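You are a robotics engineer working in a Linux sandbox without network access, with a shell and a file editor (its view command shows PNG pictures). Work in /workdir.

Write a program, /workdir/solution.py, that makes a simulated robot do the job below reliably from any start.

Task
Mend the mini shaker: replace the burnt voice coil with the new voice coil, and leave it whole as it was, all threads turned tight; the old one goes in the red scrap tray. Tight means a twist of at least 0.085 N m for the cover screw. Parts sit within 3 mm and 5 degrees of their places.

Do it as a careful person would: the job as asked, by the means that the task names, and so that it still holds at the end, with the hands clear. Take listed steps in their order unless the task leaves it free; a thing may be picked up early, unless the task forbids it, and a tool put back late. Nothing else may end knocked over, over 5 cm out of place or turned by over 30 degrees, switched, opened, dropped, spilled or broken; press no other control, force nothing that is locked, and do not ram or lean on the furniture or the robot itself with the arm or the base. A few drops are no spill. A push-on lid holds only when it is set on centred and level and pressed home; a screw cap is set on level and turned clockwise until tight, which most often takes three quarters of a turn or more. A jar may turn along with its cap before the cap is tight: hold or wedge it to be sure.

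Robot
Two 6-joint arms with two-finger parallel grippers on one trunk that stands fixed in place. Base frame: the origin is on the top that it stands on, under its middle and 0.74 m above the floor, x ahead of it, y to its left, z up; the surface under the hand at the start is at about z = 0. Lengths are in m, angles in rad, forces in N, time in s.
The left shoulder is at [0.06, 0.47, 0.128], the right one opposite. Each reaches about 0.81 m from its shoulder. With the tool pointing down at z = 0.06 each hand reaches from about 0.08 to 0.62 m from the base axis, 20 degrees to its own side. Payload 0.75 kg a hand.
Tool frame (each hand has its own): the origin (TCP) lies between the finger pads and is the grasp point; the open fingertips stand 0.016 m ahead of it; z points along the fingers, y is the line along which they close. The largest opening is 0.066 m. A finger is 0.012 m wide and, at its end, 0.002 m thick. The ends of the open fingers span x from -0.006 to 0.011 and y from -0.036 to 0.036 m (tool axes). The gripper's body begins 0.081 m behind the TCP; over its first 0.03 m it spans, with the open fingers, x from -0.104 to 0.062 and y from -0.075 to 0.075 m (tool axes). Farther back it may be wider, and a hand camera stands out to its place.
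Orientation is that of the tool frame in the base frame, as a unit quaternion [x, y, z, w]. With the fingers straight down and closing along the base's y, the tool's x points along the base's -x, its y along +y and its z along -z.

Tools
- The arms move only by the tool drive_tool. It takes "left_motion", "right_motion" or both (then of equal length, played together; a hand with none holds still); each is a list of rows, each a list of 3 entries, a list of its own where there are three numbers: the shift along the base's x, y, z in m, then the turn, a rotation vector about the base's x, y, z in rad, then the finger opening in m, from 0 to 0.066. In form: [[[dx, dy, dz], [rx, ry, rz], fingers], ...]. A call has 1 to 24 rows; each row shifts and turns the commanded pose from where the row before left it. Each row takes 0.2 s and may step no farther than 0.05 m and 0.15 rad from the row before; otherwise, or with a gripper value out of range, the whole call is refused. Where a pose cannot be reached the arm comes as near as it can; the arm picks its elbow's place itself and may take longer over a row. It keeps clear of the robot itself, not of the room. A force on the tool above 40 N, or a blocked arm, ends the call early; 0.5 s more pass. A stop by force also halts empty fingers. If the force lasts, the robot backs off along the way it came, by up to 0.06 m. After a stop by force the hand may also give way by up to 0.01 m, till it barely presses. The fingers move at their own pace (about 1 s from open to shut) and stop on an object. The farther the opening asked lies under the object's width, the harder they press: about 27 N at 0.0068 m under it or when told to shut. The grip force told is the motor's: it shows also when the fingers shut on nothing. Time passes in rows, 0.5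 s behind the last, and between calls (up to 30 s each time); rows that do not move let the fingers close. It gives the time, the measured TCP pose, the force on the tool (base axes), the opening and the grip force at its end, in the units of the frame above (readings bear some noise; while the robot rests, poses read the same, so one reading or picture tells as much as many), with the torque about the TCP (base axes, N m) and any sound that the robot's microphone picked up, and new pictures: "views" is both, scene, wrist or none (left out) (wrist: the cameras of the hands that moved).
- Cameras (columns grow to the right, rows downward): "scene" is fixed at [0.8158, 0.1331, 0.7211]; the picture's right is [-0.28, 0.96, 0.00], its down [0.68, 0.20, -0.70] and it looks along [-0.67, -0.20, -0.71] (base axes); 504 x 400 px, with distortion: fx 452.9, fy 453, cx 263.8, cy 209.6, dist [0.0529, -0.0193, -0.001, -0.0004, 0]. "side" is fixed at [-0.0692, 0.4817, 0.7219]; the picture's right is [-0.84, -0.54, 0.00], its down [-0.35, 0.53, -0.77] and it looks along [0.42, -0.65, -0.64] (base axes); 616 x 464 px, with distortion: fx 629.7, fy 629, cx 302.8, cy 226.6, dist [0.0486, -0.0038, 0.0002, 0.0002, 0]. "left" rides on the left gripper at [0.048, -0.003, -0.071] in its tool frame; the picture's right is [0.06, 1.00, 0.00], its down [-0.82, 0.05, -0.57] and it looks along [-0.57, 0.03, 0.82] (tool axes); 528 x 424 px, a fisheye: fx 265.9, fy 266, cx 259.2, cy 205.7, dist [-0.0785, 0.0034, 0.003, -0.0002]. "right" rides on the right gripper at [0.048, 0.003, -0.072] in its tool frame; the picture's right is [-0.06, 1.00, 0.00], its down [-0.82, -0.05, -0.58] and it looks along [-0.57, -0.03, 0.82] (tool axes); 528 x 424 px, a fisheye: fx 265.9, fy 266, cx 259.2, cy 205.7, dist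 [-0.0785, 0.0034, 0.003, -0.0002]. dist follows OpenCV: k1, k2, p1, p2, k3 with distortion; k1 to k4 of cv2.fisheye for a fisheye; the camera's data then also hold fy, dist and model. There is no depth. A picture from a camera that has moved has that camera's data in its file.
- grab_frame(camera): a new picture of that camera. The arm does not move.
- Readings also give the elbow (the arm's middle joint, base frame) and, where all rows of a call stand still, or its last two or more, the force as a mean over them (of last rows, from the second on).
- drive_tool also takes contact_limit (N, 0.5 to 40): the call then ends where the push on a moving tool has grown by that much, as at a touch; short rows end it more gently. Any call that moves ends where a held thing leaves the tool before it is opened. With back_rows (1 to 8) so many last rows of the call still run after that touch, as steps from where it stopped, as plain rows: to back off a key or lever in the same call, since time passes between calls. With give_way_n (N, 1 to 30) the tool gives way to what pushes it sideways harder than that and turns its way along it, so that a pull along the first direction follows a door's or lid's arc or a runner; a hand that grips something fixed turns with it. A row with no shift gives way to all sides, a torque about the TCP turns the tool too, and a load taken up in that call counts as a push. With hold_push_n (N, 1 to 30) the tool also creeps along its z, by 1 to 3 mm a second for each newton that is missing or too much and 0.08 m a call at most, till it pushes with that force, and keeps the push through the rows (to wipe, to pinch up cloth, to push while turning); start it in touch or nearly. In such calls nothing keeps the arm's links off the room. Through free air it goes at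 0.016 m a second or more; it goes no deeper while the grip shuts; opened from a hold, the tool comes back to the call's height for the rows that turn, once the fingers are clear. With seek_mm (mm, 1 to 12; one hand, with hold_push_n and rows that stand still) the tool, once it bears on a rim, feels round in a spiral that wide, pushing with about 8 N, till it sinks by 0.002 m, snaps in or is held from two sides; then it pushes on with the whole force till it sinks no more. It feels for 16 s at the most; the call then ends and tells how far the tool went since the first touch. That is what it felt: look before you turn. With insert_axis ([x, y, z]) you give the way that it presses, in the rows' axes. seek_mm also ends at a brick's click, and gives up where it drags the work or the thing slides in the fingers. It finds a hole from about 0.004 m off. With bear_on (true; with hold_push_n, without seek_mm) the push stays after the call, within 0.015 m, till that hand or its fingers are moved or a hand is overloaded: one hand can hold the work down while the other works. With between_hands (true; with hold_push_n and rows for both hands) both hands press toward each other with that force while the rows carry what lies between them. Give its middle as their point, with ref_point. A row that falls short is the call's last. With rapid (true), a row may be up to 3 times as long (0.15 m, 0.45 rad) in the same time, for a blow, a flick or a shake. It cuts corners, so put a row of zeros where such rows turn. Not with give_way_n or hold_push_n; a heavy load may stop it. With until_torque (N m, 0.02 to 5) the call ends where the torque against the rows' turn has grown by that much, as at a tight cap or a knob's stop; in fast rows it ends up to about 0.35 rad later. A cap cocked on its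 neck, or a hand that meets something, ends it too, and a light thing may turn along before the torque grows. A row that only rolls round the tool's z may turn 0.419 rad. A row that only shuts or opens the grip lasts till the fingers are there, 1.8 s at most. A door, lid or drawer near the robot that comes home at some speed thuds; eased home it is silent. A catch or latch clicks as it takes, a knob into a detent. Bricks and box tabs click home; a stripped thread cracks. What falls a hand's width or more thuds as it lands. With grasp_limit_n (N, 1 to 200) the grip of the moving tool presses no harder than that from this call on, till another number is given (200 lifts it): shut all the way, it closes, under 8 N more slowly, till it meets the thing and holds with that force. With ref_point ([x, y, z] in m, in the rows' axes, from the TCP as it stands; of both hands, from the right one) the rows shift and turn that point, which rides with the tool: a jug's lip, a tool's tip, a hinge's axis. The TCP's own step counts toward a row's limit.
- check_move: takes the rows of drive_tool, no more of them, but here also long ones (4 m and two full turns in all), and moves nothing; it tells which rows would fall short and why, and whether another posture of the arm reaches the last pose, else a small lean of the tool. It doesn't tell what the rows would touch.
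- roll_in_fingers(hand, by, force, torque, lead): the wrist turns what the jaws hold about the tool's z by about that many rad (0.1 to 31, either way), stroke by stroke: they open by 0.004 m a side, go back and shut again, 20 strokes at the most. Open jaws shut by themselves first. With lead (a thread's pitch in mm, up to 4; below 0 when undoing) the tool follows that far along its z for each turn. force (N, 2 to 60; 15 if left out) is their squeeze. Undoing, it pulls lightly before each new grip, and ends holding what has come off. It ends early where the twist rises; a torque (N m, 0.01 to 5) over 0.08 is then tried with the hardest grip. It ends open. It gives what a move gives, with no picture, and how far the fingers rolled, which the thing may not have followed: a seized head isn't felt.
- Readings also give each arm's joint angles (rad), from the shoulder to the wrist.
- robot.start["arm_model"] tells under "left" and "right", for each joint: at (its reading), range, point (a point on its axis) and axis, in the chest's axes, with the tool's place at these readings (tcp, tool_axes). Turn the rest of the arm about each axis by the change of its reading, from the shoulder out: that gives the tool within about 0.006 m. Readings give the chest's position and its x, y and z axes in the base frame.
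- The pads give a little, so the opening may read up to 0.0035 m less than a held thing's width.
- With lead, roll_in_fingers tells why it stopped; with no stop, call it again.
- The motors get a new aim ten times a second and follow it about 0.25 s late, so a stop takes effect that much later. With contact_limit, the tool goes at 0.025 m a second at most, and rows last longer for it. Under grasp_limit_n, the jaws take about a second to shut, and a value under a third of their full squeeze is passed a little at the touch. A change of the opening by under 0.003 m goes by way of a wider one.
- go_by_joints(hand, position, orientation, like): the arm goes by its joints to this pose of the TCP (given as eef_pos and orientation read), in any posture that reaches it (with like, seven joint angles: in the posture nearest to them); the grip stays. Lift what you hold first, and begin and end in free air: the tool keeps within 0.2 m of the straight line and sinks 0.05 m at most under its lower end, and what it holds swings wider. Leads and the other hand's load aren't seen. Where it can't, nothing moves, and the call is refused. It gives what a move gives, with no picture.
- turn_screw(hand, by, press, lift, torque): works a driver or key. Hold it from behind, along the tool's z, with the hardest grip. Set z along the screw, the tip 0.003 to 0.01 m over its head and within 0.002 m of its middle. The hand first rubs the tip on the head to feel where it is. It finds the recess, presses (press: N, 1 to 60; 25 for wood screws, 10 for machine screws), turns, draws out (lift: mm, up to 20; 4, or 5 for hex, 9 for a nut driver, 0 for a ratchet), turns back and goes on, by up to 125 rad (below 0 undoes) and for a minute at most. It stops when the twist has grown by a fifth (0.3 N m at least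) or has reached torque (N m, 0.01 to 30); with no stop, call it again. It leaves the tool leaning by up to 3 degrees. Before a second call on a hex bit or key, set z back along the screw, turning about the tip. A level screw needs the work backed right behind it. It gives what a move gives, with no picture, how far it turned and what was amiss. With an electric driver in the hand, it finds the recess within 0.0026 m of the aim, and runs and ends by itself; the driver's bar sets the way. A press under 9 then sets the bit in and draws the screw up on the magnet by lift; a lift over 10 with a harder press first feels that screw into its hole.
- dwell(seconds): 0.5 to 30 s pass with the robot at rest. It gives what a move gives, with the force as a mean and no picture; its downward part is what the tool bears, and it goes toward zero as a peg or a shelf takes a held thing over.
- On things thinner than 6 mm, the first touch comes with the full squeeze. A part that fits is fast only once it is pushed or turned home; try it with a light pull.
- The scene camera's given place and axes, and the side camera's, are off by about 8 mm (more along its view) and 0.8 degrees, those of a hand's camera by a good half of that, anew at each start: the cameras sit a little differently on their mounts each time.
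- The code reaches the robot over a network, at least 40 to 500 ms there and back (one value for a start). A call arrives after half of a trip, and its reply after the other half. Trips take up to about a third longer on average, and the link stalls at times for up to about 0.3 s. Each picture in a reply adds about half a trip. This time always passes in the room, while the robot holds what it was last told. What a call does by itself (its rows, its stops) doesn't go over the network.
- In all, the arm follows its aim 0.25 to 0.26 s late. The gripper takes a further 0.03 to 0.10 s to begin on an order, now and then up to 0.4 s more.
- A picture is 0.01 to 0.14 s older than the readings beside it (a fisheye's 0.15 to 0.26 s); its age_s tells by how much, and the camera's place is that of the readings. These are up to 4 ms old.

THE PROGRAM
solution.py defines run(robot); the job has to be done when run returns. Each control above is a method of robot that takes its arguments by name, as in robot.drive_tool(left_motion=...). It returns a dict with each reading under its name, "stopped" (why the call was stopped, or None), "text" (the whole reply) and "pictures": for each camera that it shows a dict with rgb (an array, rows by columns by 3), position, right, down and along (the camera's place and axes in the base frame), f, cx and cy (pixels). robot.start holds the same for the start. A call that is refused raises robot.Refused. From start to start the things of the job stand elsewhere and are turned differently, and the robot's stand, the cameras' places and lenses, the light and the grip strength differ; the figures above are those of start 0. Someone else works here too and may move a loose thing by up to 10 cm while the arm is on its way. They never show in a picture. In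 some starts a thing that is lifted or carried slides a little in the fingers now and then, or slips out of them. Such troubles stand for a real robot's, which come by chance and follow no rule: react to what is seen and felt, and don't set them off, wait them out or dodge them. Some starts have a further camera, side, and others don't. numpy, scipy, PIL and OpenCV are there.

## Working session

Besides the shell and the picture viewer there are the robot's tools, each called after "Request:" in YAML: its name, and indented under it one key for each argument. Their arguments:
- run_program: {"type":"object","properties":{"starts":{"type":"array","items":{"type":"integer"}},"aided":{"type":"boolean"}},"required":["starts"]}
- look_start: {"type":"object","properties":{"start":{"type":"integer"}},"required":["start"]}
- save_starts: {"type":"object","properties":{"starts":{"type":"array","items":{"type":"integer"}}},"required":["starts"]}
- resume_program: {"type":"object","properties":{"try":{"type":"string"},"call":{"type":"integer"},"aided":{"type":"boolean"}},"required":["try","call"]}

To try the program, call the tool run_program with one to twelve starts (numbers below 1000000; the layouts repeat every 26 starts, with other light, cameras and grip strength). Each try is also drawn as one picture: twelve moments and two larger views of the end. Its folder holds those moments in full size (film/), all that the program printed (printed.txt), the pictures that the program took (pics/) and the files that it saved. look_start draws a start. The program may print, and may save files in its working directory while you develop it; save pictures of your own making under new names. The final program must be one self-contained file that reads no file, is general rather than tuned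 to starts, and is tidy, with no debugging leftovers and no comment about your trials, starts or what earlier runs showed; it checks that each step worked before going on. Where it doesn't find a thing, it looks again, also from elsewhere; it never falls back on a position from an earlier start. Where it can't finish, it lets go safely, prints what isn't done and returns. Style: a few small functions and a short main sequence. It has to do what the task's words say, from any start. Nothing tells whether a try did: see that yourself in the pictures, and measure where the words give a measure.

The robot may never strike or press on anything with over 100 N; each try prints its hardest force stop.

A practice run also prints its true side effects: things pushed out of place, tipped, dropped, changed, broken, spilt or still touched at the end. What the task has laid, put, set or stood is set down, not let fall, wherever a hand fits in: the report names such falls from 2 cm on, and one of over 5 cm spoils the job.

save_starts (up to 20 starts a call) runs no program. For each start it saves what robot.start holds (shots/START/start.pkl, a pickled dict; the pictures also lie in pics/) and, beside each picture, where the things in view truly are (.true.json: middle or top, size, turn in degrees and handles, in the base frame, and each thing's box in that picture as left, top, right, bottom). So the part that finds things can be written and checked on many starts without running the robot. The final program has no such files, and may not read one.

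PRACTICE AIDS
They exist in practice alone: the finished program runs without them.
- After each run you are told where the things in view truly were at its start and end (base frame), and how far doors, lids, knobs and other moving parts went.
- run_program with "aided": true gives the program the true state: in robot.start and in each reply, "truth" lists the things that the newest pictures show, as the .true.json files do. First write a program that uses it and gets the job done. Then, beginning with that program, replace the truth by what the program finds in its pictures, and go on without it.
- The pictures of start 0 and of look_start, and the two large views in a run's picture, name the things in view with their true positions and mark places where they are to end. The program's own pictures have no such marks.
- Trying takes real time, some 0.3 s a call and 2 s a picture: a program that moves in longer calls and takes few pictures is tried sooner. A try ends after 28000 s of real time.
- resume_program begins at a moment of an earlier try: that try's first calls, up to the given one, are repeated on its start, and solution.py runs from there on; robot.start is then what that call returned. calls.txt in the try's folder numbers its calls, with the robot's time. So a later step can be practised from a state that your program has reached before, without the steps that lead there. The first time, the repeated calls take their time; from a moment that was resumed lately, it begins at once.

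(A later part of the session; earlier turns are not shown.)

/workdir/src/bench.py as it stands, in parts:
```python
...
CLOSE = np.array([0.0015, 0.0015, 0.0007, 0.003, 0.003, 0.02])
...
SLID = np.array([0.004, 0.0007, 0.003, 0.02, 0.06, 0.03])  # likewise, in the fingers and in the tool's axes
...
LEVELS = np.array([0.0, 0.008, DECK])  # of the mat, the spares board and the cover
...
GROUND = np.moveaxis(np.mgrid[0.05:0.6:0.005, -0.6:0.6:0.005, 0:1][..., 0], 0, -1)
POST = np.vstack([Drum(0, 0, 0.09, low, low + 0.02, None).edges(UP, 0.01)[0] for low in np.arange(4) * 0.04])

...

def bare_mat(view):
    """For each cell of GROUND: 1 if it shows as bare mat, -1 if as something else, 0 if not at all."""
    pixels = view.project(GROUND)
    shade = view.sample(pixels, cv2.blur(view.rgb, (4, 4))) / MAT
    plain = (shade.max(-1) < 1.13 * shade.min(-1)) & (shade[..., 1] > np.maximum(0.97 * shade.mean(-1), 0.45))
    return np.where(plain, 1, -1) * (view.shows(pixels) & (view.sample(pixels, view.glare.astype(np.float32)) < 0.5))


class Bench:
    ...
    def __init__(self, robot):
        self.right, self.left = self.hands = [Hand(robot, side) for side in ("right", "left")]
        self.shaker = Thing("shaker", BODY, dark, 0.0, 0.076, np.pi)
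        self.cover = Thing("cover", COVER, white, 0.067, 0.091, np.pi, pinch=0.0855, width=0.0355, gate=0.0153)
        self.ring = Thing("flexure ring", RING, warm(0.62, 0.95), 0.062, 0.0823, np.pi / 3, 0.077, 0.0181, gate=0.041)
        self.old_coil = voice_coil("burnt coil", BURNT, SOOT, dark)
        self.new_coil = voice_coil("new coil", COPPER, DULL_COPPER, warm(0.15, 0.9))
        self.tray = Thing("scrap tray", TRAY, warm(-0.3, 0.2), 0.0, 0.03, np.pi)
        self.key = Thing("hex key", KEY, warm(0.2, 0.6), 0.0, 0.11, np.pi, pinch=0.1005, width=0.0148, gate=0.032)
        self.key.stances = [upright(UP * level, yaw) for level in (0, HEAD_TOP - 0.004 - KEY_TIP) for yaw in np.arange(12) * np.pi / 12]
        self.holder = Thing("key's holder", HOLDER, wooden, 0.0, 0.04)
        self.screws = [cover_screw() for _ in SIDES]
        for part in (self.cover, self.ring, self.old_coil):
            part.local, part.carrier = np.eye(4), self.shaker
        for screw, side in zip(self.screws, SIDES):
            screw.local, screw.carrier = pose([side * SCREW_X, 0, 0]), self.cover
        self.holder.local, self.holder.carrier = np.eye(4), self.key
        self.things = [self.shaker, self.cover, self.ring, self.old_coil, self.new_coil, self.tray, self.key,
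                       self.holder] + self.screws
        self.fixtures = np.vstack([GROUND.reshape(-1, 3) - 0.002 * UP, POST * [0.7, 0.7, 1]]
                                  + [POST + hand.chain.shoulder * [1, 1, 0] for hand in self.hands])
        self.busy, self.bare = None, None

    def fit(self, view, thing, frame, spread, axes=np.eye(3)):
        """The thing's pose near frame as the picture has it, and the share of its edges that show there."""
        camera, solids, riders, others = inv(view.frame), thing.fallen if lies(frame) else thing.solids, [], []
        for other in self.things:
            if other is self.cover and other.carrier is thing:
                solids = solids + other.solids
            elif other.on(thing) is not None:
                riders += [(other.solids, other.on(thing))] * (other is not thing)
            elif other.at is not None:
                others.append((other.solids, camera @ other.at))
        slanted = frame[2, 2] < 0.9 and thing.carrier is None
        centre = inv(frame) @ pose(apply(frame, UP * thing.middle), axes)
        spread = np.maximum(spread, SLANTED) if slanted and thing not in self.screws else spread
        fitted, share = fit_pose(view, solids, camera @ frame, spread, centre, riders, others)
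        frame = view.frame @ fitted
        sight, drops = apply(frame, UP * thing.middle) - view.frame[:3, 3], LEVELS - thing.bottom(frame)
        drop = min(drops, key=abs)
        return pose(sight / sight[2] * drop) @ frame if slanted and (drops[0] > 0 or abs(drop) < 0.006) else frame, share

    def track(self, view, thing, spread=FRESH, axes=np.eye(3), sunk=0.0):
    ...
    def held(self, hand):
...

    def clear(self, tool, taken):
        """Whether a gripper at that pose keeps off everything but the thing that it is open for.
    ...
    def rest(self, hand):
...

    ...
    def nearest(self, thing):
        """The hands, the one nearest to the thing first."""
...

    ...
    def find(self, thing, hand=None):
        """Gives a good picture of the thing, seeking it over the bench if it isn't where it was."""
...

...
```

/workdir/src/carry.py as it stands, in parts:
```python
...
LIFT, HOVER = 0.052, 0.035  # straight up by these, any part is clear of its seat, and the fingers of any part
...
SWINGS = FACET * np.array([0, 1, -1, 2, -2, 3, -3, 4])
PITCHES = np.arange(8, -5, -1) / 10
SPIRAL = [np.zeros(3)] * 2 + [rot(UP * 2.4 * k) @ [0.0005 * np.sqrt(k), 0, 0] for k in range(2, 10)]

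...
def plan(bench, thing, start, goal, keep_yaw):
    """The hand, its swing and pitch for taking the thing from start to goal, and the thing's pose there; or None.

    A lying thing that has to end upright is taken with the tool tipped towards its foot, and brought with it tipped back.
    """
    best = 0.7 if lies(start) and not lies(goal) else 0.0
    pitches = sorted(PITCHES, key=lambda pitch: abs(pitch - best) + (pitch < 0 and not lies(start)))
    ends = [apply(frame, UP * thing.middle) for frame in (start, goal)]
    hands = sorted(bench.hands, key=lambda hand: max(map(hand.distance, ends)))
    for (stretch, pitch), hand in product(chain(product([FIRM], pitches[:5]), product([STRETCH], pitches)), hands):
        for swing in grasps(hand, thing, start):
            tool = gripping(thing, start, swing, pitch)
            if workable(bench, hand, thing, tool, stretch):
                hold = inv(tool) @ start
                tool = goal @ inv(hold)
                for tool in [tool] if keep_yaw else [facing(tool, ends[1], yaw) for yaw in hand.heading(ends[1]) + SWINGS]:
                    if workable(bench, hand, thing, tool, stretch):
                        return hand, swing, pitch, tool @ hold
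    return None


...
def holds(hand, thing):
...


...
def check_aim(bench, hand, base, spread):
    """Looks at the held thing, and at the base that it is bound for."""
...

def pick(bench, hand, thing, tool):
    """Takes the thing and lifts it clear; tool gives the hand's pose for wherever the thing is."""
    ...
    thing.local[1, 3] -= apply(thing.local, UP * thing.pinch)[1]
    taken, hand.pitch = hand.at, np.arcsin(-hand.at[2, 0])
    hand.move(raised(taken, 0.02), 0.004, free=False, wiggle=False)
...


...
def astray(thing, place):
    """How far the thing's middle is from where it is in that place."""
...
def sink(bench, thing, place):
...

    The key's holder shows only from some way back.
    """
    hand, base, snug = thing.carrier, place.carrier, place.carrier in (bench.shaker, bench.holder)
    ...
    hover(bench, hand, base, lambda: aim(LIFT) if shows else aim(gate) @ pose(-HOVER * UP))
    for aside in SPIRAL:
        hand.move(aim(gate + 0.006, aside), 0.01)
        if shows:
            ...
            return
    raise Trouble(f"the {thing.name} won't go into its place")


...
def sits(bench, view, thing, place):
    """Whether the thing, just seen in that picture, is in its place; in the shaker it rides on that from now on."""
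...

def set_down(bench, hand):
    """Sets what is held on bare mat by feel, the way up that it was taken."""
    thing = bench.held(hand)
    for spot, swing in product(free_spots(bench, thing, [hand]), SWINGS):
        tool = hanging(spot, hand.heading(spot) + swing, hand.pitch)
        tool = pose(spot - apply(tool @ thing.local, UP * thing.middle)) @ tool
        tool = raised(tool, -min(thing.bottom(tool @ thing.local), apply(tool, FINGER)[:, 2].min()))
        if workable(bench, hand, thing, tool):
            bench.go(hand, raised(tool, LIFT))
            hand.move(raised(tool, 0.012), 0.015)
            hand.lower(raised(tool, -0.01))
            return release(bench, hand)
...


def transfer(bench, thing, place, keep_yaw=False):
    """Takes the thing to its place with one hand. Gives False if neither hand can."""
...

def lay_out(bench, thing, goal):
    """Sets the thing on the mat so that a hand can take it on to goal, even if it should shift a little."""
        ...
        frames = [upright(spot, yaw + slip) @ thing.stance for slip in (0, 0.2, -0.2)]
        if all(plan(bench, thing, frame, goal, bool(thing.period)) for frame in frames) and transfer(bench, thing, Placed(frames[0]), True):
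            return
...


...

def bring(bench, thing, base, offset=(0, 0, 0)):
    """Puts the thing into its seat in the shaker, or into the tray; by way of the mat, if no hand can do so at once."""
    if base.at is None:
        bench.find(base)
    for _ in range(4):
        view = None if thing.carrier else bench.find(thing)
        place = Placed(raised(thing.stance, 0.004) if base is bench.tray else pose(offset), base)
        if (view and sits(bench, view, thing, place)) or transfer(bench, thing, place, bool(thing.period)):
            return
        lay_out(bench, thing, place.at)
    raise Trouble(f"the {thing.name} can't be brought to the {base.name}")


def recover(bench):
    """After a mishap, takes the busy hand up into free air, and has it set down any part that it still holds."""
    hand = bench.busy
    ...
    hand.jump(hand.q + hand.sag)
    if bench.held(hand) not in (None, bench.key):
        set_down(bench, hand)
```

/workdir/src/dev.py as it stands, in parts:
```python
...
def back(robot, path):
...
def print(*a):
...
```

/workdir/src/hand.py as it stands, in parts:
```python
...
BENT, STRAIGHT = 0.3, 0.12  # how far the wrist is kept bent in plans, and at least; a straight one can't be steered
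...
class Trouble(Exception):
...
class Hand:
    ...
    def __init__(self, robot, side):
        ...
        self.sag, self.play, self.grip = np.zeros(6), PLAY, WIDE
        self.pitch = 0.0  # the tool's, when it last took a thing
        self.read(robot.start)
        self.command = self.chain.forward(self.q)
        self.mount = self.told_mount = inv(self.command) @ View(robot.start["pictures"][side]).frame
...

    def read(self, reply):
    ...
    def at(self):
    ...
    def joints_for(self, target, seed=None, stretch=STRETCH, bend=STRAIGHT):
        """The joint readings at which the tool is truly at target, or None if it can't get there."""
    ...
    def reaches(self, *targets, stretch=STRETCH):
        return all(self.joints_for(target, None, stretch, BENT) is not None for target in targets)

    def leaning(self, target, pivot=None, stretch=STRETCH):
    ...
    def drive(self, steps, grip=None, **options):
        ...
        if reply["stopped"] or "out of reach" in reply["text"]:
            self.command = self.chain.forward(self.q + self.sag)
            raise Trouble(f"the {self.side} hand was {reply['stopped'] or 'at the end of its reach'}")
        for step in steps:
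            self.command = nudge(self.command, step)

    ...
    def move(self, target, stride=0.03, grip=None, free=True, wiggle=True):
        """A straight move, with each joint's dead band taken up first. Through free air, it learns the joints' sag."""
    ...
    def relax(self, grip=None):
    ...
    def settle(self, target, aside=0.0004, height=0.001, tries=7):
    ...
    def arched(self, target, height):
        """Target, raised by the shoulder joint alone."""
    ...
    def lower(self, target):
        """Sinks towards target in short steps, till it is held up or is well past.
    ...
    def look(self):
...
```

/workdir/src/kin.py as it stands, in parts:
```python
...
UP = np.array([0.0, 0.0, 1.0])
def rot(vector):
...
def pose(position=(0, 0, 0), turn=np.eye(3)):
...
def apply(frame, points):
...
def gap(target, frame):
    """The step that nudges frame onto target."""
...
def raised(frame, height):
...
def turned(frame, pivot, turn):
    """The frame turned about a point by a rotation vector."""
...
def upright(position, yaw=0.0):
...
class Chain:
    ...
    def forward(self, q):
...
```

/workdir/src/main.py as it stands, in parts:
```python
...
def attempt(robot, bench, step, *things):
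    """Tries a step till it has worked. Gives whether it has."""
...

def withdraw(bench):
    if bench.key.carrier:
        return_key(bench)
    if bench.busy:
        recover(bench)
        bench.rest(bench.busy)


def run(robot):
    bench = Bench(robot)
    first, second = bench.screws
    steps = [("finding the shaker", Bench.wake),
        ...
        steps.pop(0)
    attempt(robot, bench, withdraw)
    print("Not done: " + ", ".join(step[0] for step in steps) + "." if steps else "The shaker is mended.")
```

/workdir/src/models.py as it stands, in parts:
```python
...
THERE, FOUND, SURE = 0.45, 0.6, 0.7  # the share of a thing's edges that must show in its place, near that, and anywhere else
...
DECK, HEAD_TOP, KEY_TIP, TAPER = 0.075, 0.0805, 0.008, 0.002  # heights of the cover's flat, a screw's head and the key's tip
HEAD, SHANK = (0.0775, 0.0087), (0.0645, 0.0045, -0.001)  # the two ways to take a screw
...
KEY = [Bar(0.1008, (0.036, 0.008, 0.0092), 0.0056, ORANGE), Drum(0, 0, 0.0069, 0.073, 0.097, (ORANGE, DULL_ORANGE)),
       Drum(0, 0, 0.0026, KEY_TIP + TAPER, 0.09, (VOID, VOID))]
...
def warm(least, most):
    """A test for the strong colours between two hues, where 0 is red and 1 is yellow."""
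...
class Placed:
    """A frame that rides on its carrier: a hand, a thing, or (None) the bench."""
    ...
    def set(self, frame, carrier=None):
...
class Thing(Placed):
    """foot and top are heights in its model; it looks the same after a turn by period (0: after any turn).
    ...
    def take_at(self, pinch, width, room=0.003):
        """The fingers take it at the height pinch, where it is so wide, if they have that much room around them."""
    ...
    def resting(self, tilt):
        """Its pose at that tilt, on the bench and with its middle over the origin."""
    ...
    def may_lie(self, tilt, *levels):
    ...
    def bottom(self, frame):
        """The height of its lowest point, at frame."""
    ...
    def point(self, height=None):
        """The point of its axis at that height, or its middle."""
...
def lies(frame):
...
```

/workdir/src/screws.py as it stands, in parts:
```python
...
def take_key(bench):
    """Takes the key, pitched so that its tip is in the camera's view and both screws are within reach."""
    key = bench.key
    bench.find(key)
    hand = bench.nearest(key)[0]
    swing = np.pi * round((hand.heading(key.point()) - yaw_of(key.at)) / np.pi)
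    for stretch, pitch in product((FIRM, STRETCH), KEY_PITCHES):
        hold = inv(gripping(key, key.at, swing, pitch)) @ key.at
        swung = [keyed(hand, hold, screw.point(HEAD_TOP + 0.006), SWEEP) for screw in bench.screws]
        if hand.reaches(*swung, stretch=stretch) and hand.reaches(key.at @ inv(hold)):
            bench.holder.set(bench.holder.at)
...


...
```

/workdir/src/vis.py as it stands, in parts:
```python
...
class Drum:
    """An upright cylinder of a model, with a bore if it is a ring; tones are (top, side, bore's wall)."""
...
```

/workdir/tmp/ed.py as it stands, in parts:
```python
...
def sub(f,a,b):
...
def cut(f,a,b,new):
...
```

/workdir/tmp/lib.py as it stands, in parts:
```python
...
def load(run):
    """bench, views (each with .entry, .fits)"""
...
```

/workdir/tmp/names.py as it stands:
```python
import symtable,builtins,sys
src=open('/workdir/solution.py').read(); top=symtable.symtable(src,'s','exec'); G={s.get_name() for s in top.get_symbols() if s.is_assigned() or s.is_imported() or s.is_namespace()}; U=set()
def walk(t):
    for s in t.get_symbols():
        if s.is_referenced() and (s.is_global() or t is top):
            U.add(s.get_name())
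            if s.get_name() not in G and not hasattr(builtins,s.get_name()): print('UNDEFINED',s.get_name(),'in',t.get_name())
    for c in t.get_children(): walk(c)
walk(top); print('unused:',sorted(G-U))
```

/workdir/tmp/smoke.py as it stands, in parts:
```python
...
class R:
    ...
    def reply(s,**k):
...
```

```bash
cd /workdir && cat src/models.py
```

```text
# ---------------------------------------------------------------- the things of the job

WHITE, PALE, BLACK, VOID = (.85, .85, .85), (.45, .5, .45), (.19, .18, .19), (.05, .05, .05)
SLATE, NAVY, STEEL, GREY = (.3, .36, .43), (.11, .16, .18), (.78, .76, .74), (.48, .5, .5)
BRASS, DULL_BRASS, COPPER, DULL_COPPER = (.8, .63, .23), (.47, .34, .08), (.86, .58, .24), (.42, .22, .05)
BURNT, SOOT, RED = (.2, .15, .13), (.1, .08, .06), (.62, .26, .22)
ORANGE, DULL_ORANGE, WOOD, DULL_WOOD = (.75, .38, .15), (.5, .22, .07), (.88, .8, .58), (.6, .52, .33)
THERE, FOUND, SURE = 0.45, 0.6, 0.7  # the share of a thing's edges that must show in its place, near that, and anywhere else
SCREW_X, DOWEL_Y, SIDES = 0.044, 0.041, (1, -1)
DECK, HEAD_TOP, KEY_TIP, TAPER = 0.075, 0.0805, 0.008, 0.002  # heights of the cover's flat, a screw's head and the key's tip
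HEAD, SHANK = (0.0775, 0.0087), (0.0645, 0.0045, -0.001)  # the two ways to take a screw

# The shaker's parts are modelled where they sit in it: z from the bench up, x along the line of the screws.
BODY = [Slab(0, 0, 0.0601, 0.0601, 0, 0.0083, (BLACK, BLACK)),
        Drum(0, 0, 0.036, 0.008, 0.062, (SLATE, NAVY, VOID), 0.018),
        Drum(0, 0, 0.0362, 0.062, 0.067, (STEEL, NAVY, SOOT), 0.0307),
        Drum(0, 0, 0.0181, 0.008, 0.043, (VOID, VOID)), Drum(0, 0, 0.0108, 0.043, 0.058, (STEEL, VOID))]
BODY += [Drum(s * SCREW_X, 0, 0.0085, 0.008, 0.067, (SLATE, NAVY, VOID), 0.003) for s in SIDES]
BODY += [Drum(s * SCREW_X, 0, 0.0031, 0.008, 0.06, (VOID, VOID)) for s in SIDES]
BODY += [Drum(0, s * DOWEL_Y, 0.007, 0.047, 0.067, (SLATE, NAVY)) for s in SIDES]
COVER = [Drum(0, 0, 0.0361, 0.067, 0.075, (WHITE, PALE, BLACK), 0.0113),
         Drum(0, 0, 0.018, 0.075, 0.091, (WHITE, WHITE, BLACK), 0.0113)]
COVER += [Drum(s * SCREW_X, 0, 0.00925, 0.067, 0.075, (WHITE, PALE)) for s in SIDES]
COVER += [Drum(0, s * DOWEL_Y, 0.0071, 0.067, 0.073, (WHITE, PALE)) for s in SIDES]
SCREW = [Drum(0, 0, 0.0048, 0.075, HEAD_TOP, (VOID, VOID)), Drum(0, 0, 0.0026, 0.0607, 0.075, (VOID, VOID))]
RING = [Drum(0, 0, 0.0291, 0.062, 0.0668, (BRASS, DULL_BRASS, DULL_BRASS), 0.0239),
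        Drum(0, 0, 0.0101, 0.062, 0.0823, (BRASS, DULL_BRASS, SOOT), 0.0067)]
RING += [Slab(0.017, 0, 0.0075, 0.003, 0.062, 0.0665, (BRASS, DULL_BRASS), k * np.pi / 3) for k in range(6)]
TRAY = [Slab(0, 0, 0.069, 0.054, 0, 0.004, (RED, RED))]
TRAY += [Slab(s * 0.0675, 0, 0.0025, 0.055, 0, 0.03, (RED, RED)) for s in SIDES]
TRAY += [Slab(0, s * 0.0525, 0.07, 0.0025, 0, 0.03, (RED, RED)) for s in SIDES]
KEY = [Bar(0.1008, (0.036, 0.008, 0.0092), 0.0056, ORANGE), Drum(0, 0, 0.0069, 0.073, 0.097, (ORANGE, DULL_ORANGE)),
       Drum(0, 0, 0.0026, KEY_TIP + TAPER, 0.09, (VOID, VOID))]
HOLDER = [Drum(0, 0, 0.012, 0.008, 0.04, (WOOD, DULL_WOOD, SOOT), 0.0034), Drum(0, 0, 0.0035, 0.008, 0.02, (SOOT, SOOT)),
          Backdrop(0, 0, 0.035, 0, 0.008, (GREY, GREY))]


def coil_shape(light, dull, stem):
    return [Drum(0, 0, 0.0162, 0.045, 0.058, (light, dull)), Drum(0, 0, 0.0145, 0.043, 0.05, (dull, dull)),
            Drum(0, 0, 0.0145, 0.05, 0.0625, (light, light)), Drum(0, 0, 0.0059, 0.0625, 0.1035, (light, stem))]


def warm(least, most):
    """A test for the strong colours between two hues, where 0 is red and 1 is yellow."""
    def test(rgb):
        red, green, blue = np.moveaxis(rgb, -1, 0)
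        hue = (green - blue) / np.maximum(red - blue, 1e-3)
        return (hue > least) & (hue < most) & (red - blue > 0.25 * (red + blue + 0.1))
    return test


def wooden(rgb):
    red, green, blue = np.moveaxis(rgb, -1, 0)
    return (red - blue > 0.07 * (red + blue + 0.1)) & (green > 0.45 * blue + 0.55 * red) & (green < 1.03 * red)


def dark(rgb):
    return (rgb.max(-1) < 0.45) & (rgb[..., 0] < rgb[..., 1] + 0.1)


def white(rgb):
    return (rgb.min(-1) > 0.62) & (rgb[..., 1] < 1.07 * np.maximum(rgb[..., 0], rgb[..., 2]))


class Placed:
    """A frame that rides on its carrier: a hand, a thing, or (None) the bench."""

    def __init__(self, local=None, carrier=None):
        self.local, self.carrier = local, carrier

    @property
    def at(self):
        if self.local is None or self.carrier is None:
            return self.local
        return None if self.carrier.at is None else self.carrier.at @ self.local

    def on(self, carrier):
        """Its frame within that of the carrier, if it rides on that; else None."""
        if self is carrier:
            return np.eye(4)
        if self.carrier is carrier:
            return self.local
        below = self.carrier.on(carrier) if isinstance(self.carrier, Placed) else None
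        return None if below is None else below @ self.local

    def set(self, frame, carrier=None):
        local = frame if carrier is None else inv(carrier.at) @ frame
        self.local, self.carrier = pose(local[:3, 3], rot(rotvec(local))), carrier


class Thing(Placed):
    """foot and top are heights in its model; it looks the same after a turn by period (0: after any turn).

    It meets its seat at gate above its place there.
    """

    def __init__(self, name, solids, colour, foot, top, period=0.0, pinch=0.0, width=0.0, gate=0.0):
        super().__init__()
        self.name, self.solids, self.fallen, self.colour, self.period = name, solids, solids, colour, period
        self.foot, self.top, self.middle = foot, top, (foot + top) / 2
        self.gate = gate
        self.take_at(pinch, width)
        self.skin = np.vstack([solid.edges(UP, 0.004)[0] for solid in solids])
        self.radius = np.hypot(*self.skin[:, :2].T).max()
        self.standing = self.resting(0.0)
        self.stances = [upright(UP * level, yaw) @ self.standing for level in ([0, foot, foot + gate] if gate else [0])
                        for yaw in np.arange(0, max(period - 0.01, 0.01), np.pi / 12)]

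    def take_at(self, pinch, width, room=0.003):
        """The fingers take it at the height pinch, where it is so wide, if they have that much room around them."""
        self.pinch, self.width, self.room, self.opening = pinch, width, room, width + np.clip(width, 0.007, 0.018)

    def resting(self, tilt):
        """Its pose at that tilt, on the bench and with its middle over the origin."""
        frame = pose(turn=rot([0, tilt, 0])) @ pose(-UP * self.middle)
        return raised(frame, -self.bottom(frame))

    def may_lie(self, tilt, *levels):
        self.lying = self.resting(tilt)
        self.stances += [upright(UP * level, yaw) @ self.lying for level in levels for yaw in np.arange(24) * np.pi / 12]
        return self

    def bottom(self, frame):
        """The height of its lowest point, at frame."""
        return apply(frame, self.skin)[:, 2].min()

    def point(self, height=None):
        """The point of its axis at that height, or its middle."""
        return apply(self.at, UP * (self.middle if height is None else height))

    @property
    def stance(self):
        return self.lying if lies(self.at) else self.standing


def tilt_of(frame):
    return np.arccos(np.clip(frame[2, 2], -1, 1))


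def lies(frame):
    return tilt_of(frame) > 1


def voice_coil(name, light, dull, colour):
    coil = Thing(name, coil_shape(light, dull, dull), colour, 0.043, 0.103, pinch=0.085, width=0.0107, gate=0.0165)
    coil.fallen, coil.opening = coil_shape(light, dull, light), 0.029
    return coil.may_lie(1.795, 0)


def cover_screw():
    return Thing("cover screw", SCREW, dark, 0.06, HEAD_TOP, 0.0, *HEAD, gate=0.009).may_lie(1.43, 0, DECK)


def patches(view, colour, others):
    """The convex outlines of the patches of a colour that the other things don't account for, singly and in close groups."""
    mask, hulls = colour(cv2.blur(view.rgb, (3, 3))) & ~view.hidden, {}
    known = np.zeros_like(mask)
    known[mask] = colour(trace(others, view.rays(np.argwhere(mask)[:, ::-1]))[1])
    mask &= ~ndimage.binary_dilation(known, iterations=2)
    for spread in (1, 7):
        labels = ndimage.label(ndimage.binary_dilation(mask, iterations=spread))[0] * mask
        for label, pixels in ndimage.value_indices(labels, ignore_value=0).items():
            hull = cv2.convexHull(np.float32(pixels[::-1]).T.copy())
            if cv2.contourArea(hull) > 40:
                hulls[hull.tobytes()] = hull
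    return hulls.values()


def guesses(view, thing, others):
    """Poses in which the thing, in one of its stances, would just cover a patch of its colour; the best first."""
    skin = np.vstack([solid.edges(UP, 0.006)[0] for solid in thing.solids if thing.colour(np.array(solid.tones[0]))])
    found = []

    def middle(hull):
        moments = cv2.moments(hull)
        return view.on_level(np.array([moments["m10"], moments["m01"]]) / max(moments["m00"], 1), level)

    for patch, stance in product(patches(view, thing.colour, others), thing.stances):
        level = apply(stance, skin)[:, 2].mean()
        frame = pose(middle(patch) * [1, 1, 0]) @ stance
        for _ in range(3):
            drawn = cv2.convexHull(np.float32(view.project(apply(frame, skin))))
            frame = pose(middle(patch) - middle(drawn)) @ frame
        common = cv2.intersectConvexConvex(patch, drawn)[0]
        found.append((common / (cv2.contourArea(patch) + cv2.contourArea(drawn) - common), frame))
    return [frame for overlap, frame in sorted(found, key=lambda entry: -entry[0]) if overlap > 0.55]
```

```bash
cd /workdir && grep -n "STOPPED\|PRINT\|   in \|SOUND\|^\[.*\] plan\|STEP" runs/050_start84/say.txt | cut -c1-220 | sed -n 1,80p; cat tmp/ed.py; cat b.sh; cat src/kin.py | sed -n 1,75p
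```

```text
1:[0 0] STEP 0 wake
32:[29 66] STEP 1 survey
63:[51 106] STEP 2 undo
111:[131 239] STEP 3 undo
189:[268 461] STEP 4 take_off
190:[268 461] plan cover -> ('right', array([-0.79,  0.  ]), 'to', array([ 190., -140.,  -67.]), 'yaw 113')
203:[297 501] STEP 5 take_off
204:[297 501] plan flexure ring -> ('right', array([-0.79,  0.  ]), 'to', array([ 245., -245.,  -62.]), 'yaw 96')
217:[325 537] STEP 6 bring
218:[325 537] plan burnt coil -> ('right', array([-0.88,  0.  ]), 'to', array([318.,  13., -43.]), 'yaw 67')
237:[359 584] STEP 7 bring
240:[363 590] plan new coil -> ('right', array([0. , 0.6]), 'to', array([ 374., -178.,   -0.]), 'yaw -3')
244:[375 612] PRINT Trouble: the right hand was at the end of its reach.
245:[375 612]    in bring > transfer > pick > move > send > drive
249:[383 626] plan new coil -> ('right', array([0., 0.]), 'to', array([  89., -242.,   29.]), 'yaw 178')
257:[400 652] PRINT Trouble: the new coil has slipped in the fingers.
258:[400 652]    in bring > lay_out > transfer > pick > check_hold
259:[405 662] PRINT Trouble: the right hand has met something.
260:[405 662]    in recover > set_down > move
261:[409 669] PRINT Trouble: the right hand has met something.
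262:[409 669]    in recover > set_down > move
263:[413 676] PRINT Trouble: the right hand has met something.
264:[413 676]    in recover > set_down > move
265:[417 682] PRINT Trouble: the right hand has met something.
266:[417 682]    in recover > set_down > move
267:[421 689] PRINT Trouble: the right hand has met something.
268:[421 689]    in recover > set_down > move
269:[425 696] PRINT Trouble: the right hand has met something.
270:[425 696]    in recover > set_down > move
271:[425 696] STEP 8 withdraw
272:[429 702] PRINT Trouble: the right hand has met something.
273:[429 702]    in withdraw > recover > set_down > move
274:[433 710] STOPPED stopped in row 6 (right hand): the force on the tool passed its limit at 41 N (the readings are from after the stop); the commanded pose is now the measured one
275:[433 710] PRINT Trouble: the right hand was stopped in row 6 (right hand): the force on the tool passed its limit at 41 N (the readings are from after the stop); the commanded pose is now the measured one.
276:[433 710]    in recover > set_down > move > send > drive
277:[437 717] STOPPED stopped in row 6 (right hand): the force on the tool passed its limit at 40 N (the readings are from after the stop); the commanded pose is now the measured one
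278:[437 717] PRINT Trouble: the right hand was stopped in row 6 (right hand): the force on the tool passed its limit at 40 N (the readings are from after the stop); the commanded pose is now the measured one.
279:[437 717]    in recover > set_down > move > send > drive
280:[441 723] PRINT Trouble: the right hand has met something.
281:[441 723]    in recover > set_down > move
282:[445 730] PRINT Trouble: the right hand has met something.
283:[445 730]    in recover > set_down > move
284:[449 737] PRINT Trouble: the right hand has met something.
285:[449 737]    in recover > set_down > move
286:[453 744] PRINT Trouble: the right hand has met something.
287:[453 744]    in recover > set_down > move
288:[457 750] PRINT Trouble: the right hand has met something.
289:[457 750]    in recover > set_down > move
290:[457 750] PRINT Not done: fitting the new coil, fitting the flexure ring, fitting the cover, running the first screw in, running the second screw in, tightening the first screw, tightening the second screw, putting t
def _p(f): return '/workdir/src/'+f+('' if f.endswith('.py') else '.py')
def sub(f,a,b):
    f=_p(f); s=open(f).read(); assert s.count(a)==1,(f,a,s.count(a)); open(f,'w').write(s.replace(a,b))
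def cut(f,a,b,new):
    f=_p(f); s=open(f).read(); i=s.index(a); j=len(s) if b is None else s.index(b,i+1); open(f,'w').write(s[:i]+new+s[j:])
#!/bin/bash
cd /workdir/src; cat kin.py vis.py models.py hand.py bench.py carry.py screws.py main.py dev.py > ../solution.py
[ -n "$1" ] && echo "$1" >> ../solution.py
cd ..; python3 -m pyflakes solution.py 2>/dev/null; python3 tmp/names.py; [ -z "$1" ] && python3 tmp/smoke.py; true
from itertools import chain, islice, product

import cv2
import numpy as np
from scipy import ndimage
from scipy.optimize import least_squares
from scipy.spatial import ConvexHull
from scipy.spatial.transform import Rotation

# ---------------------------------------------------------------- rigid motions

UP = np.array([0.0, 0.0, 1.0])


def rot(vector):
    return Rotation.from_rotvec(vector).as_matrix()


def rotvec(matrix):
    return Rotation.from_matrix(matrix[:3, :3]).as_rotvec()


def pose(position=(0, 0, 0), turn=np.eye(3)):
    frame = np.eye(4)
    frame[:3, :3], frame[:3, 3] = turn, position
    return frame


def inv(frame):
    return pose(-frame[:3, :3].T @ frame[:3, 3], frame[:3, :3].T)


def apply(frame, points):
    return np.asarray(points, float) @ frame[:3, :3].T + frame[:3, 3]


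def nudge(frame, step):
    """The frame shifted by step[:3] and turned about its origin by step[3:], in the outer axes."""
    return pose(frame[:3, 3] + step[:3], rot(step[3:]) @ frame[:3, :3])


def gap(target, frame):
    """The step that nudges frame onto target."""
    return np.r_[target[:3, 3] - frame[:3, 3], rotvec(target[:3, :3] @ frame[:3, :3].T)]


def raised(frame, height):
    return pose(UP * height) @ frame


def turned(frame, pivot, turn):
    """The frame turned about a point by a rotation vector."""
    return pose(pivot, rot(turn)) @ pose(-np.asarray(pivot)) @ frame


def upright(position, yaw=0.0):
    return pose(position, rot(UP * yaw))


def hanging(position, yaw=0.0, pitch=0.0):
    """A tool pose with the fingers down; pitch swings the fingertips away from the camera's side."""
    return pose(position, rot(UP * yaw) @ rot([0, np.pi - pitch, 0]))


def yaw_of(frame):
    return np.arctan2(-frame[0, 1], frame[1, 1])


def facing(frame, pivot, yaw):
    """The frame turned about the vertical through a point, to that yaw."""
    return turned(frame, pivot, UP * (yaw - yaw_of(frame)))


def wrap(angle, period=2 * np.pi):
    return (angle + period / 2) % period - period / 2
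```

```bash
cd /workdir && for s in 77 79 80 81 82 83 86 89 99 102; do echo "== $s"; f=runs/050_start$s/say.txt; awk '/STEP 12/{p=1} p&&/pick hex key/{exit} p&&/fit hex key/{print}' $f | cut -c1-75 | sed 's/^\[[0-9 ]*\] *//' | tr '\n' '|'; echo; awk '/STEP 14/{p=1} p' $f | grep "holder\|lowered" | cut -c1-90 | sed 's/^\[[0-9 ]*\] *//; s/fit key.s holder/H/; s/yaw.*//; s/lowered from \[[^]]*\] miss/L/' | head -9 | tr '\n' '|'; echo; done; python3 - <<'E'
import pickle
L=pickle.load(open('/workdir/runs/050_start84/log.pkl','rb'))
for e in L:
    if e.get('n')==375 and 'reply' in e: print(e['reply']['text'][:600])
E
```

```text
== 77
fit hex key 1.00 at [ 344.5 -374.9   56.9] yaw 8 tilt 0.4 moved|fit hex key 0.72 at [ 345.1 -375.4   56.5] yaw 7 tilt 0.2 moved|fit hex key 0.76 at [ 348.  -375.9  110.6] yaw 7 tilt 0.2 moved|
H 1.00 at [ 346.5 -375.    23.8] |L [ 0.  -1.3 -2.1] F 3|
== 79
fit hex key 0.89 at [ 387.5 -351.7   56.5] yaw 158 tilt 0.9 mo|fit hex key 0.93 at [ 387.9 -353.6   56. ] yaw 158 tilt 1.0 mo|fit hex key 0.82 at [ 387.1 -352.9  108.5] yaw 157 tilt 0.3 mo|
H 1.00 at [ 387.2 -352.9   21.1] |L [ 0.9 -0.1 -0.7] F 10|
== 80
fit hex key 1.00 at [ 383.8 -379.5   54.1] yaw -176 tilt 0.1 m|fit hex key 0.78 at [ 384.5 -379.    54.3] yaw -176 tilt 0.3 m|fit hex key 0.69 at [ 385.9 -378.4  105.9] yaw -177 tilt 0.6 m|
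H 1.00 at [ 384.1 -379.4   19.9] |L [ 1.3  0.2 -0.8] F 8|
== 81
fit hex key 1.00 at [ 309.9 -360.9   55.2] yaw 5 tilt 0.3 move|fit hex key 0.72 at [ 310.5 -360.8   55.3] yaw 4 tilt 0.2 move|fit hex key 0.76 at [ 310.5 -359.5  109.6] yaw 5 tilt 0.3 move|
H 0.97 at [ 310.3 -360.4   21. ] |L [0.8 0.2 0.2] F 10|
== 82
fit hex key 1.00 at [ 369.7 -414.5   55.7] yaw 15 tilt 0.6 move|fit hex key 0.74 at [ 370.8 -414.7   55.3] yaw 14 tilt 0.4 move|fit hex key 0.76 at [ 369.4 -416.6  104.6] yaw 14 tilt 0.6 move|
H 1.00 at [ 368.  -414.9   21.7] |L [ 0.9  0.5 -1.8] F 10|
== 83
fit hex key 1.00 at [ 365.5 -433.7   53.7] yaw -1 tilt 0.5 move|fit hex key 0.87 at [ 367.2 -433.7   54.2] yaw -1 tilt 0.7 move|fit hex key 0.81 at [ 365.7 -434.   104.8] yaw -1 tilt 0.9 move|
H 0.96 at [ 365.4 -434.1   20.4] |L [ 0.8  0.6 -1.1] F 12|
== 86
fit hex key 0.91 at [ 336.5 -390.3   54.7] yaw -6 tilt 0.6 mov|fit hex key 0.73 at [ 336.8 -390.8   54.8] yaw -7 tilt 0.7 mov|fit hex key 0.85 at [ 336.6 -391.2  108.1] yaw -6 tilt 0.1 mov|
H 1.00 at [ 337.  -390.2   19.9] |L [ 2.4  3.9 32.9] F 7|L [-0.1 -0.2  1.6] F 6|L [0.8 1.9 4.5] F 6|L [0.7 0.3 8. ] F 6|H 1.00 at [ 335.7 -388.8   19.8] |H 0.99 at [ 336.  -388.9   19.5] |L [ 3.8  3.9 33.7] F 7|L [ 3.2  0.6 34.5] F 7|
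== 89
fit hex key 0.94 at [ 309.2 -260.5   53.9] yaw 143 tilt 0.5 mov|fit hex key 0.99 at [ 309.5 -260.    54.3] yaw 143 tilt 0.5 mov|fit hex key 0.95 at [ 308.5 -260.6  108.1] yaw 143 tilt 1.2 mov|
H 1.00 at [ 310.  -260.8   18.8] |L [ 0.2  0.9 34.6] F 8|L [ 0.8  1.4 34.6] F 6|L [ 0.6  0.8 35. ] F 8|L [ 1.1  1.1 35.1] F 6|L [-0.5  0.8 35.2] F 6|L [ 0.4  1.1 34.9] F 7|L [ 0.9  1.3 35.2] F 8|L [ 0.6 -0.1 35.1] F 6|
== 99
fit hex key 1.00 at [ 347.8 -441.    56.3] yaw -7 tilt 0.7 mov|fit hex key 0.96 at [ 348.8 -442.2   55.6] yaw -7 tilt 1.0 mov|fit hex key 0.83 at [ 351.  -443.6  109.3] yaw -8 tilt 0.9 mov|
H 1.00 at [ 350.6 -441.5   21.4] |L [ 1.8  0.1 -1. ] F 7|
== 102
fit hex key 1.00 at [ 345.3 -352.8   54.1] yaw 7 tilt 0.5 move|fit hex key 0.76 at [ 346.2 -353.7   53.2] yaw 7 tilt 0.6 move|fit hex key 0.62 at [ 345.5 -356.1  104.6] yaw 7 tilt 0.6 move|
H 1.00 at [ 345.2 -353.5   18.6] |L [ 2.7  0.6 33.1] F 7|L [0.7 0.4 1.1] F 7|
time: 612.0
left_eef_pos: [0.2109, 0.3901, 0.2494]
left_orientation: [-0.026, 0.999, -0.04, 0.007]
left_contact_force: [-0.5, 0.0, -0.6]
left_wrist_torque: [0.0, 0.01, 0.03]
left_gripper_width: 0.066
left_gripper_force: 0.1
left_joint angles: [0.408, -0.654, 0.0, 2.07, 0.068, 1.679, 0.468]
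left_elbow: [-0.0638, 0.5239, 0.4019]
right_eef_pos: [0.1908, -0.3141, 0.0366]
right_orientation: [0.018, 0.952, 0.005, 0.306]
right_contact_force: [-0.9, 1.1, 4.8]
right_wrist_torque: [-0.16, -0.05, -0.23]
right_gripper_width: 0.0284
right_gripper_force: 0.0
right_joint angles: [1.478, -0.302, 0.0, 2.763, -
```

```bash
cd /workdir && python3 - <<'E'
import pickle
L=pickle.load(open('/workdir/runs/050_start84/log.pkl','rb'))
for e in L:
    if e.get('n')==375 and 'reply' in e: print(e['reply']['text'][-420:])
E
grep -n "hex key" runs/050_start100/printed.txt | head; grep -n "KEPT" runs/050_start100/say.txt | tail -3; grep -n "class Bar" -A22 src/vis.py; cat tmp/p2.py; cat tmp/off.py
```

```text
rce: 0.0
right_joint angles: [1.478, -0.302, 0.0, 2.763, -0.888, 0.843, 2.18]
right_elbow: [0.0569, -0.502, 0.432]
right hand out of reach, approached as far as the arm can: row 4 (row 4: the arm would meet the robot's body; short by 0.004 m and 0.0 rad)
right joints allow a turn about the tool's z of: [0.0, -2.094]
chest position: [-0.0, 0.0001, 0.1281]
chest axes: [[1.0, 0.0, 0.0], [0.0, 1.0, 0.0], [0.0, 0.0, 1.0]]
359:[620 1030] KEPT 12 620
377:[669 1112] KEPT 13 669
776:[1049 1796] KEPT 15 1049
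156:class Bar:
157-    """A box of a model with rounded edges, all of one tone."""
158-
159-    def __init__(self, height, halves, radius, tone):
160-        self.middle, self.core, self.radius, self.tones = UP * height, np.array(halves) - radius, radius, (tone,)
161-        ball = unit(np.random.default_rng(0).normal(size=(1500, 3)))
162-        self.skin = self.middle + self.core * np.sign(ball) + radius * ball
163-
164-    def hit(self, eye, rays):
165-        near = self.middle
166-        for _ in range(20):
167-            reach = ((near - eye) * rays).sum(1)
168-            passing = eye + rays * reach[:, None]
169-            near = np.clip(passing, self.middle - self.core, self.middle + self.core)
170-        inside = self.radius ** 2 - ((passing - near) ** 2).sum(1)
171-        return np.where((inside > 0) & (reach > 0), reach - np.sqrt(np.abs(inside)), np.inf), np.zeros(len(rays), int)
172-
173-    def edges(self, eye, spacing):
174-        seen = Rotation.align_vectors([UP], [self.middle - eye])[0].apply(self.skin - eye)
175-        loop = self.skin[ConvexHull(seen[:, :2] / seen[:, 2:]).vertices]
176-        loop = np.vstack([loop, loop[0]])
177-        run = np.r_[0, np.cumsum(np.linalg.norm(np.diff(loop, axis=0), axis=1))]
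178-        stops = np.linspace(0, run[-1], 80, endpoint=False)
exec(open('/workdir/tmp/off.py').read())
import time
for run in ('041_start54','041_start55','041_start58'):
    b=state(run,7); s=b.new_coil; print(run,'shaker',b.shaker.point().round(3),'coil',s.point().round(3),'bearing %.0f tilt %.0f'%(np.degrees(bearing(s.at)),np.degrees(tilt_of(s.at))))
    goal=b.shaker.at
    t=time.process_time(); w=plan(b,s,s.at,goal,False); t1=time.process_time()-t
    r='direct %s %s'%(w[0].side,np.round(w[1:3],2)) if w else None
    if not w:
        t=time.process_time()
        def transfer(bench,thing,place,keep_yaw=False):
            w=plan(bench,thing,thing.at,place.at,keep_yaw)
            if w: DEV['w']=w
            return bool(w)
        try: lay_out(b,s,goal); w=DEV['w']; r='via %s %s to %s bearing %.0f'%(w[0].side,np.round(w[1:3],2),apply(w[3],UP*s.middle).round(2),np.degrees(bearing(w[3]))); w=plan(b,s,w[3],goal,False); r+=' then %s %s'%(w[0].side,np.round(w[1:3],2))
        except Trouble as e: r=str(e)
        r+=' (%.1f s)'%(time.process_time()-t)
    print('  %.1f s'%t1,r)
import pickle,sys,os
os.chdir('/workdir/tmp')
for f in 'kin vis models hand bench carry screws main dev'.split(): exec(open(f'/workdir/src/{f}.py').read())
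print=_print
def say(*a): pass
class _F: pass
def state(run,k): return back(_F(),f'/workdir/runs/{run}/state_{k}.pkl')
```

```bash
cd /workdir && python3 - <<'E'
exec(open('tmp/ed.py').read())
# --- barred poses, larger posts
sub('hand','''        self.pitch = 0.0  # the tool's, when it last took a thing
''','''        self.pitch = 0.0  # the tool's, when it last took a thing
        self.barred = []  # poses in which the robot's own body has been in the way
''')
sub('hand','''        return all(self.joints_for(target, None, stretch, BENT) is not None for target in targets)
''','''        return all(self.joints_for(target, None, stretch, BENT) is not None for target in targets) and not any(
            (np.abs(gap(*pair)) < np.repeat([0.03, 0.15], 3)).all() for pair in product(targets, self.barred))
''')
sub('hand','''            self.command = self.chain.forward(self.q + self.sag)
            raise''','''            self.command = self.chain.forward(self.q + self.sag)
            self.barred += [self.at] * ("the robot's body" in reply["text"])
            raise''')
sub('bench','Drum(0, 0, 0.09, low','Drum(0, 0, 0.115, low')
sub('kin','''def facing(''','''def pitch_of(frame):
    return np.arctan2(-frame[2, 0], -frame[2, 2])


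def facing(''')
sub('carry','np.arcsin(-hand.at[2, 0])','pitch_of(hand.at)')
# --- lying key
sub('models','''HEAD, SHANK = (0.0775, 0.0087), (0.0645, 0.0045, -0.001)  # the two ways to take a screw
''','''HEAD, SHANK = (0.0775, 0.0087), (0.0645, 0.0045, -0.001)  # the two ways to take a screw
HANDLE, SHAFT = (0.1005, 0.0148), (0.049, 0.0045)  # and the key
''')
sub('models','''    def resting(self, tilt):
        """Its pose at that tilt, on the bench and with its middle over the origin."""
        frame = pose(turn=rot([0, tilt, 0])) @ pose(-UP * self.middle)
''','''    def resting(self, tilt, yaw=0.0):
        """Its pose at that tilt, on the bench and with its middle over the origin."""
        frame = pose(turn=rot([0, tilt, 0])) @ upright(-UP * self.middle, yaw)
''')
sub('models','''        self.lying = self.resting(tilt)
''','''        self.lying = self.resting(tilt, np.pi / 2)
''')
sub('models','''        self.gate = gate
''','''        self.gate, self.scoop, self.steepest = gate, 0.7, 0.82  # the tool's pitch for taking it lying, and at most
''')
sub('models','''def cover_screw():''','''def hex_key():
    key = Thing("hex key", KEY, warm(0.2, 0.6), KEY_TIP, 0.11, np.pi, *HANDLE, gate=0.032)
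    key.stances = [upright(UP * level, yaw) for level in (0, HEAD_TOP - 0.004 - KEY_TIP) for yaw in np.arange(12) * np.pi / 12]
    key.scoop, key.steepest = -0.5, 1.15
    return key.may_lie(1.513, 0)


def cover_screw():''')
cut('bench','        self.key = Thing(','        self.holder = Thing(','        self.key = hex_key()\n')
sub('carry','PITCHES = np.arange(8, -5, -1) / 10','PITCHES = np.arange(8, -6, -1) / 10')
sub('carry','''    return -0.95 < -tool[2, 0] < 0.73 and hand.reaches(tool, stretch=stretch) and hand.reaches(raised(tool, LIFT)) \\
        and bench.clear(raised(tool, 0.004), thing)''','''    return -1.25 < pitch_of(tool) < thing.steepest and hand.reaches(tool, stretch=stretch) \\
        and hand.reaches(raised(tool, LIFT)) and bench.clear(raised(tool, 0.004), thing)''')
sub('carry','best = 0.7 if lies','best = thing.scoop if lies')
sub('carry','''def lay_out(bench, thing, goal):''','''def lay_out(bench, thing, goal, keep_yaw):''')
sub('carry','plan(bench, thing, frame, goal, bool(thing.period))','plan(bench, thing, frame, goal, keep_yaw)')
cut('carry','def bring(','def recover(','''def bring(bench, thing, base, offset=(0, 0, 0)):
    """Puts the thing into its seat or into the tray; by way of the mat, if no hand can do so at once."""
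    if base.at is None:
        bench.find(base)
    keep_yaw = thing in (bench.cover, bench.ring)
    for _ in range(4):
        view = None if thing.carrier else bench.find(thing)
        place = Placed(raised(thing.stance, 0.004) if base is bench.tray else pose(offset), base)
        if (view and sits(bench, view, thing, place)) or transfer(bench, thing, place, keep_yaw):
            return
        lay_out(bench, thing, place.at, keep_yaw)
    raise Trouble(f"the {thing.name} can't be brought to the {base.name}")


''')
sub('carry','''    if bench.held(hand) not in (None, bench.key):
        set_down''','''    if bench.held(hand) and thing.pinch != HANDLE[0]:
        set_down''')
sub('carry','has it set down any part that it still holds."""','has it set down all but a well-held key."""')
sub('screws','''    bench.find(key)
    hand = bench.nearest(key)[0]
''','''    bench.find(key)
    if lies(key.at):
        key.take_at(*SHAFT)
        bring(bench, key, bench.holder)
    key.take_at(*HANDLE)
    hand = bench.nearest(key)[0]
''')
sub('screws','''so that its tip is in the camera's view and both screws are within reach."""''','''so that its tip is in the camera's view and both screws are within reach.

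    A fallen one is first stood in its holder.
    """''')
# --- sink
cut('carry','    for aside in SPIRAL:\n        hand.move(aim(gate + 0.006','    raise Trouble(f"the {thing.name} won','''    for aside in SPIRAL * (1 if shows else 1.6):
        hand.move(aim(gate + 0.006, aside), 0.01)
        if shows:
            check_aim(bench, hand, base, CLOSE)
        hand.settle(hand.arched(aim(gate, aside), 0.003), 0.0004 if snug else 0.002, 0.0015)
        hand.lower(aim(0, aside))
        hand.relax()
        check_aim(bench, hand, base if shows else None, CLOSE)
        gate = min(gate, left := astray(thing, place)[2])
        if left < (0.008 if base is not bench.shaker else 0.005 if thing in bench.screws else 0.0025):
            return
        if not shows and abs(left - thing.gate) < 0.005:
            base.set(along_sight(base.at, base.point(), hand.at @ hand.mount, left - thing.gate))
''')
sub('carry','''    The key's holder shows only from some way back.
''','''    The key's holder shows only from some way back, and is only as far off as the key's tip finds it to be.
''')
sub('carry','''SPIRAL = [np.zeros(3)] * 2 + [rot(UP * 2.4 * k) @ [0.0005 * np.sqrt(k), 0, 0] for k in range(2, 10)]''',
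 '''SPIRAL = np.array([rot(UP * 2.4 * k) @ [0.0005 * np.sqrt(k) * (k > 1), 0, 0] for k in range(10)])''')
sub('bench','''        sight, drops = apply(frame, UP * thing.middle) - view.frame[:3, 3], LEVELS - thing.bottom(frame)
        drop = min(drops, key=abs)
        return pose(sight / sight[2] * drop) @ frame if slanted and (drops[0] > 0 or abs(drop) < 0.006) else frame, share
''','''        drop = min(LEVELS - thing.bottom(frame), key=abs)
        if slanted and (thing.bottom(frame) < 0 or abs(drop) < 0.006):
            frame = along_sight(frame, apply(frame, UP * thing.middle), view.frame, drop)
        return frame, share
''')
sub('bench','''def bare_mat(view):''','''def along_sight(frame, point, camera, height):
    """The frame, raised by that height along the camera's line of sight to a point of it."""
    sight = point - camera[:3, 3]
    return pose(sight / sight[2] * height) @ frame


def bare_mat(view):''')
# --- set_down
cut('carry','def set_down(','    for spot, swing in product(free_spots','''def set_down(bench, hand):
    """Sets what is held on bare mat by feel, the way up that it was taken or has since swung to."""
    thing, view = bench.held(hand), hand.look()
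    swung = [turned(thing.at, thing.point(thing.pinch), angle * hand.at[:3, 1]) for angle in np.linspace(-1.6, 1.6, 9)]
    frame, share = max((bench.fit(view, thing, frame, 3 * SLID, hand.at[:3, :3]) for frame in swung), key=lambda fit: fit[1])
    if share > SURE:
        thing.set(frame, hand)
''')
sub('carry','''            hand.move(raised(tool, 0.012), 0.015)
''','')
# --- ending
cut('main','def withdraw(','def run(','''def withdraw(bench):
    """Takes the busy hand to its rest; a key that it still holds is laid on the mat first."""
    if hand := bench.busy:
        recover(bench)
        if bench.key.carrier:
            hand.pitch = -0.4
            set_down(bench, hand)
        bench.rest(hand)


''')
sub('main','''    attempt(robot, bench, withdraw)
''','''    if len(steps) > 1 and bench.key.carrier:
        attempt(robot, bench, return_key)
    attempt(robot, bench, withdraw)
''')
E
grep -n "key.foot\|key.middle\|\.foot" src/*.py | grep -v "^src/t[0-9]" | cut -c1-150; grep -n "key" runs/050_start100/printed.txt | head -5; ls runs/050_start100 | head -30; ./b.sh
```

```text
src/models.py:103:        self.foot, self.top, self.middle = foot, top, (foot + top) / 2
1:Not done: tightening the second screw, putting the key back.
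calls.txt
film
film.png
log.pkl
pics
printed.txt
say.txt
solution.py
state_1.pkl
state_10.pkl
state_11.pkl
state_12.pkl
state_13.pkl
state_15.pkl
state_2.pkl
state_3.pkl
state_4.pkl
state_5.pkl
state_6.pkl
state_7.pkl
state_8.pkl
state_9.pkl
unused: ['DOWEL_Y', 'last', 'omit', 'resume', 'truth']
Not done: finding the shaker, looking over the bench, undoing the first screw, undoing the second screw, taking the cover off, taking the flexure ring out, scrapping the burnt coil, fitting the new coil, fitting the flexure ring, fitting the cover, running the first screw in, running the second screw in, tightening the first screw, tightening the second screw, putting the key back.
screw, undoing the second screw, taking the cover off, taking the flexure ring out, scrapping the burnt coil, fitting the new coil, fitting the flexure ring, fitting the cover, running the first screw in, running the second screw in, tightening the first screw, tightening the second screw, putting the key back.
[30 0] END cpu 6
```

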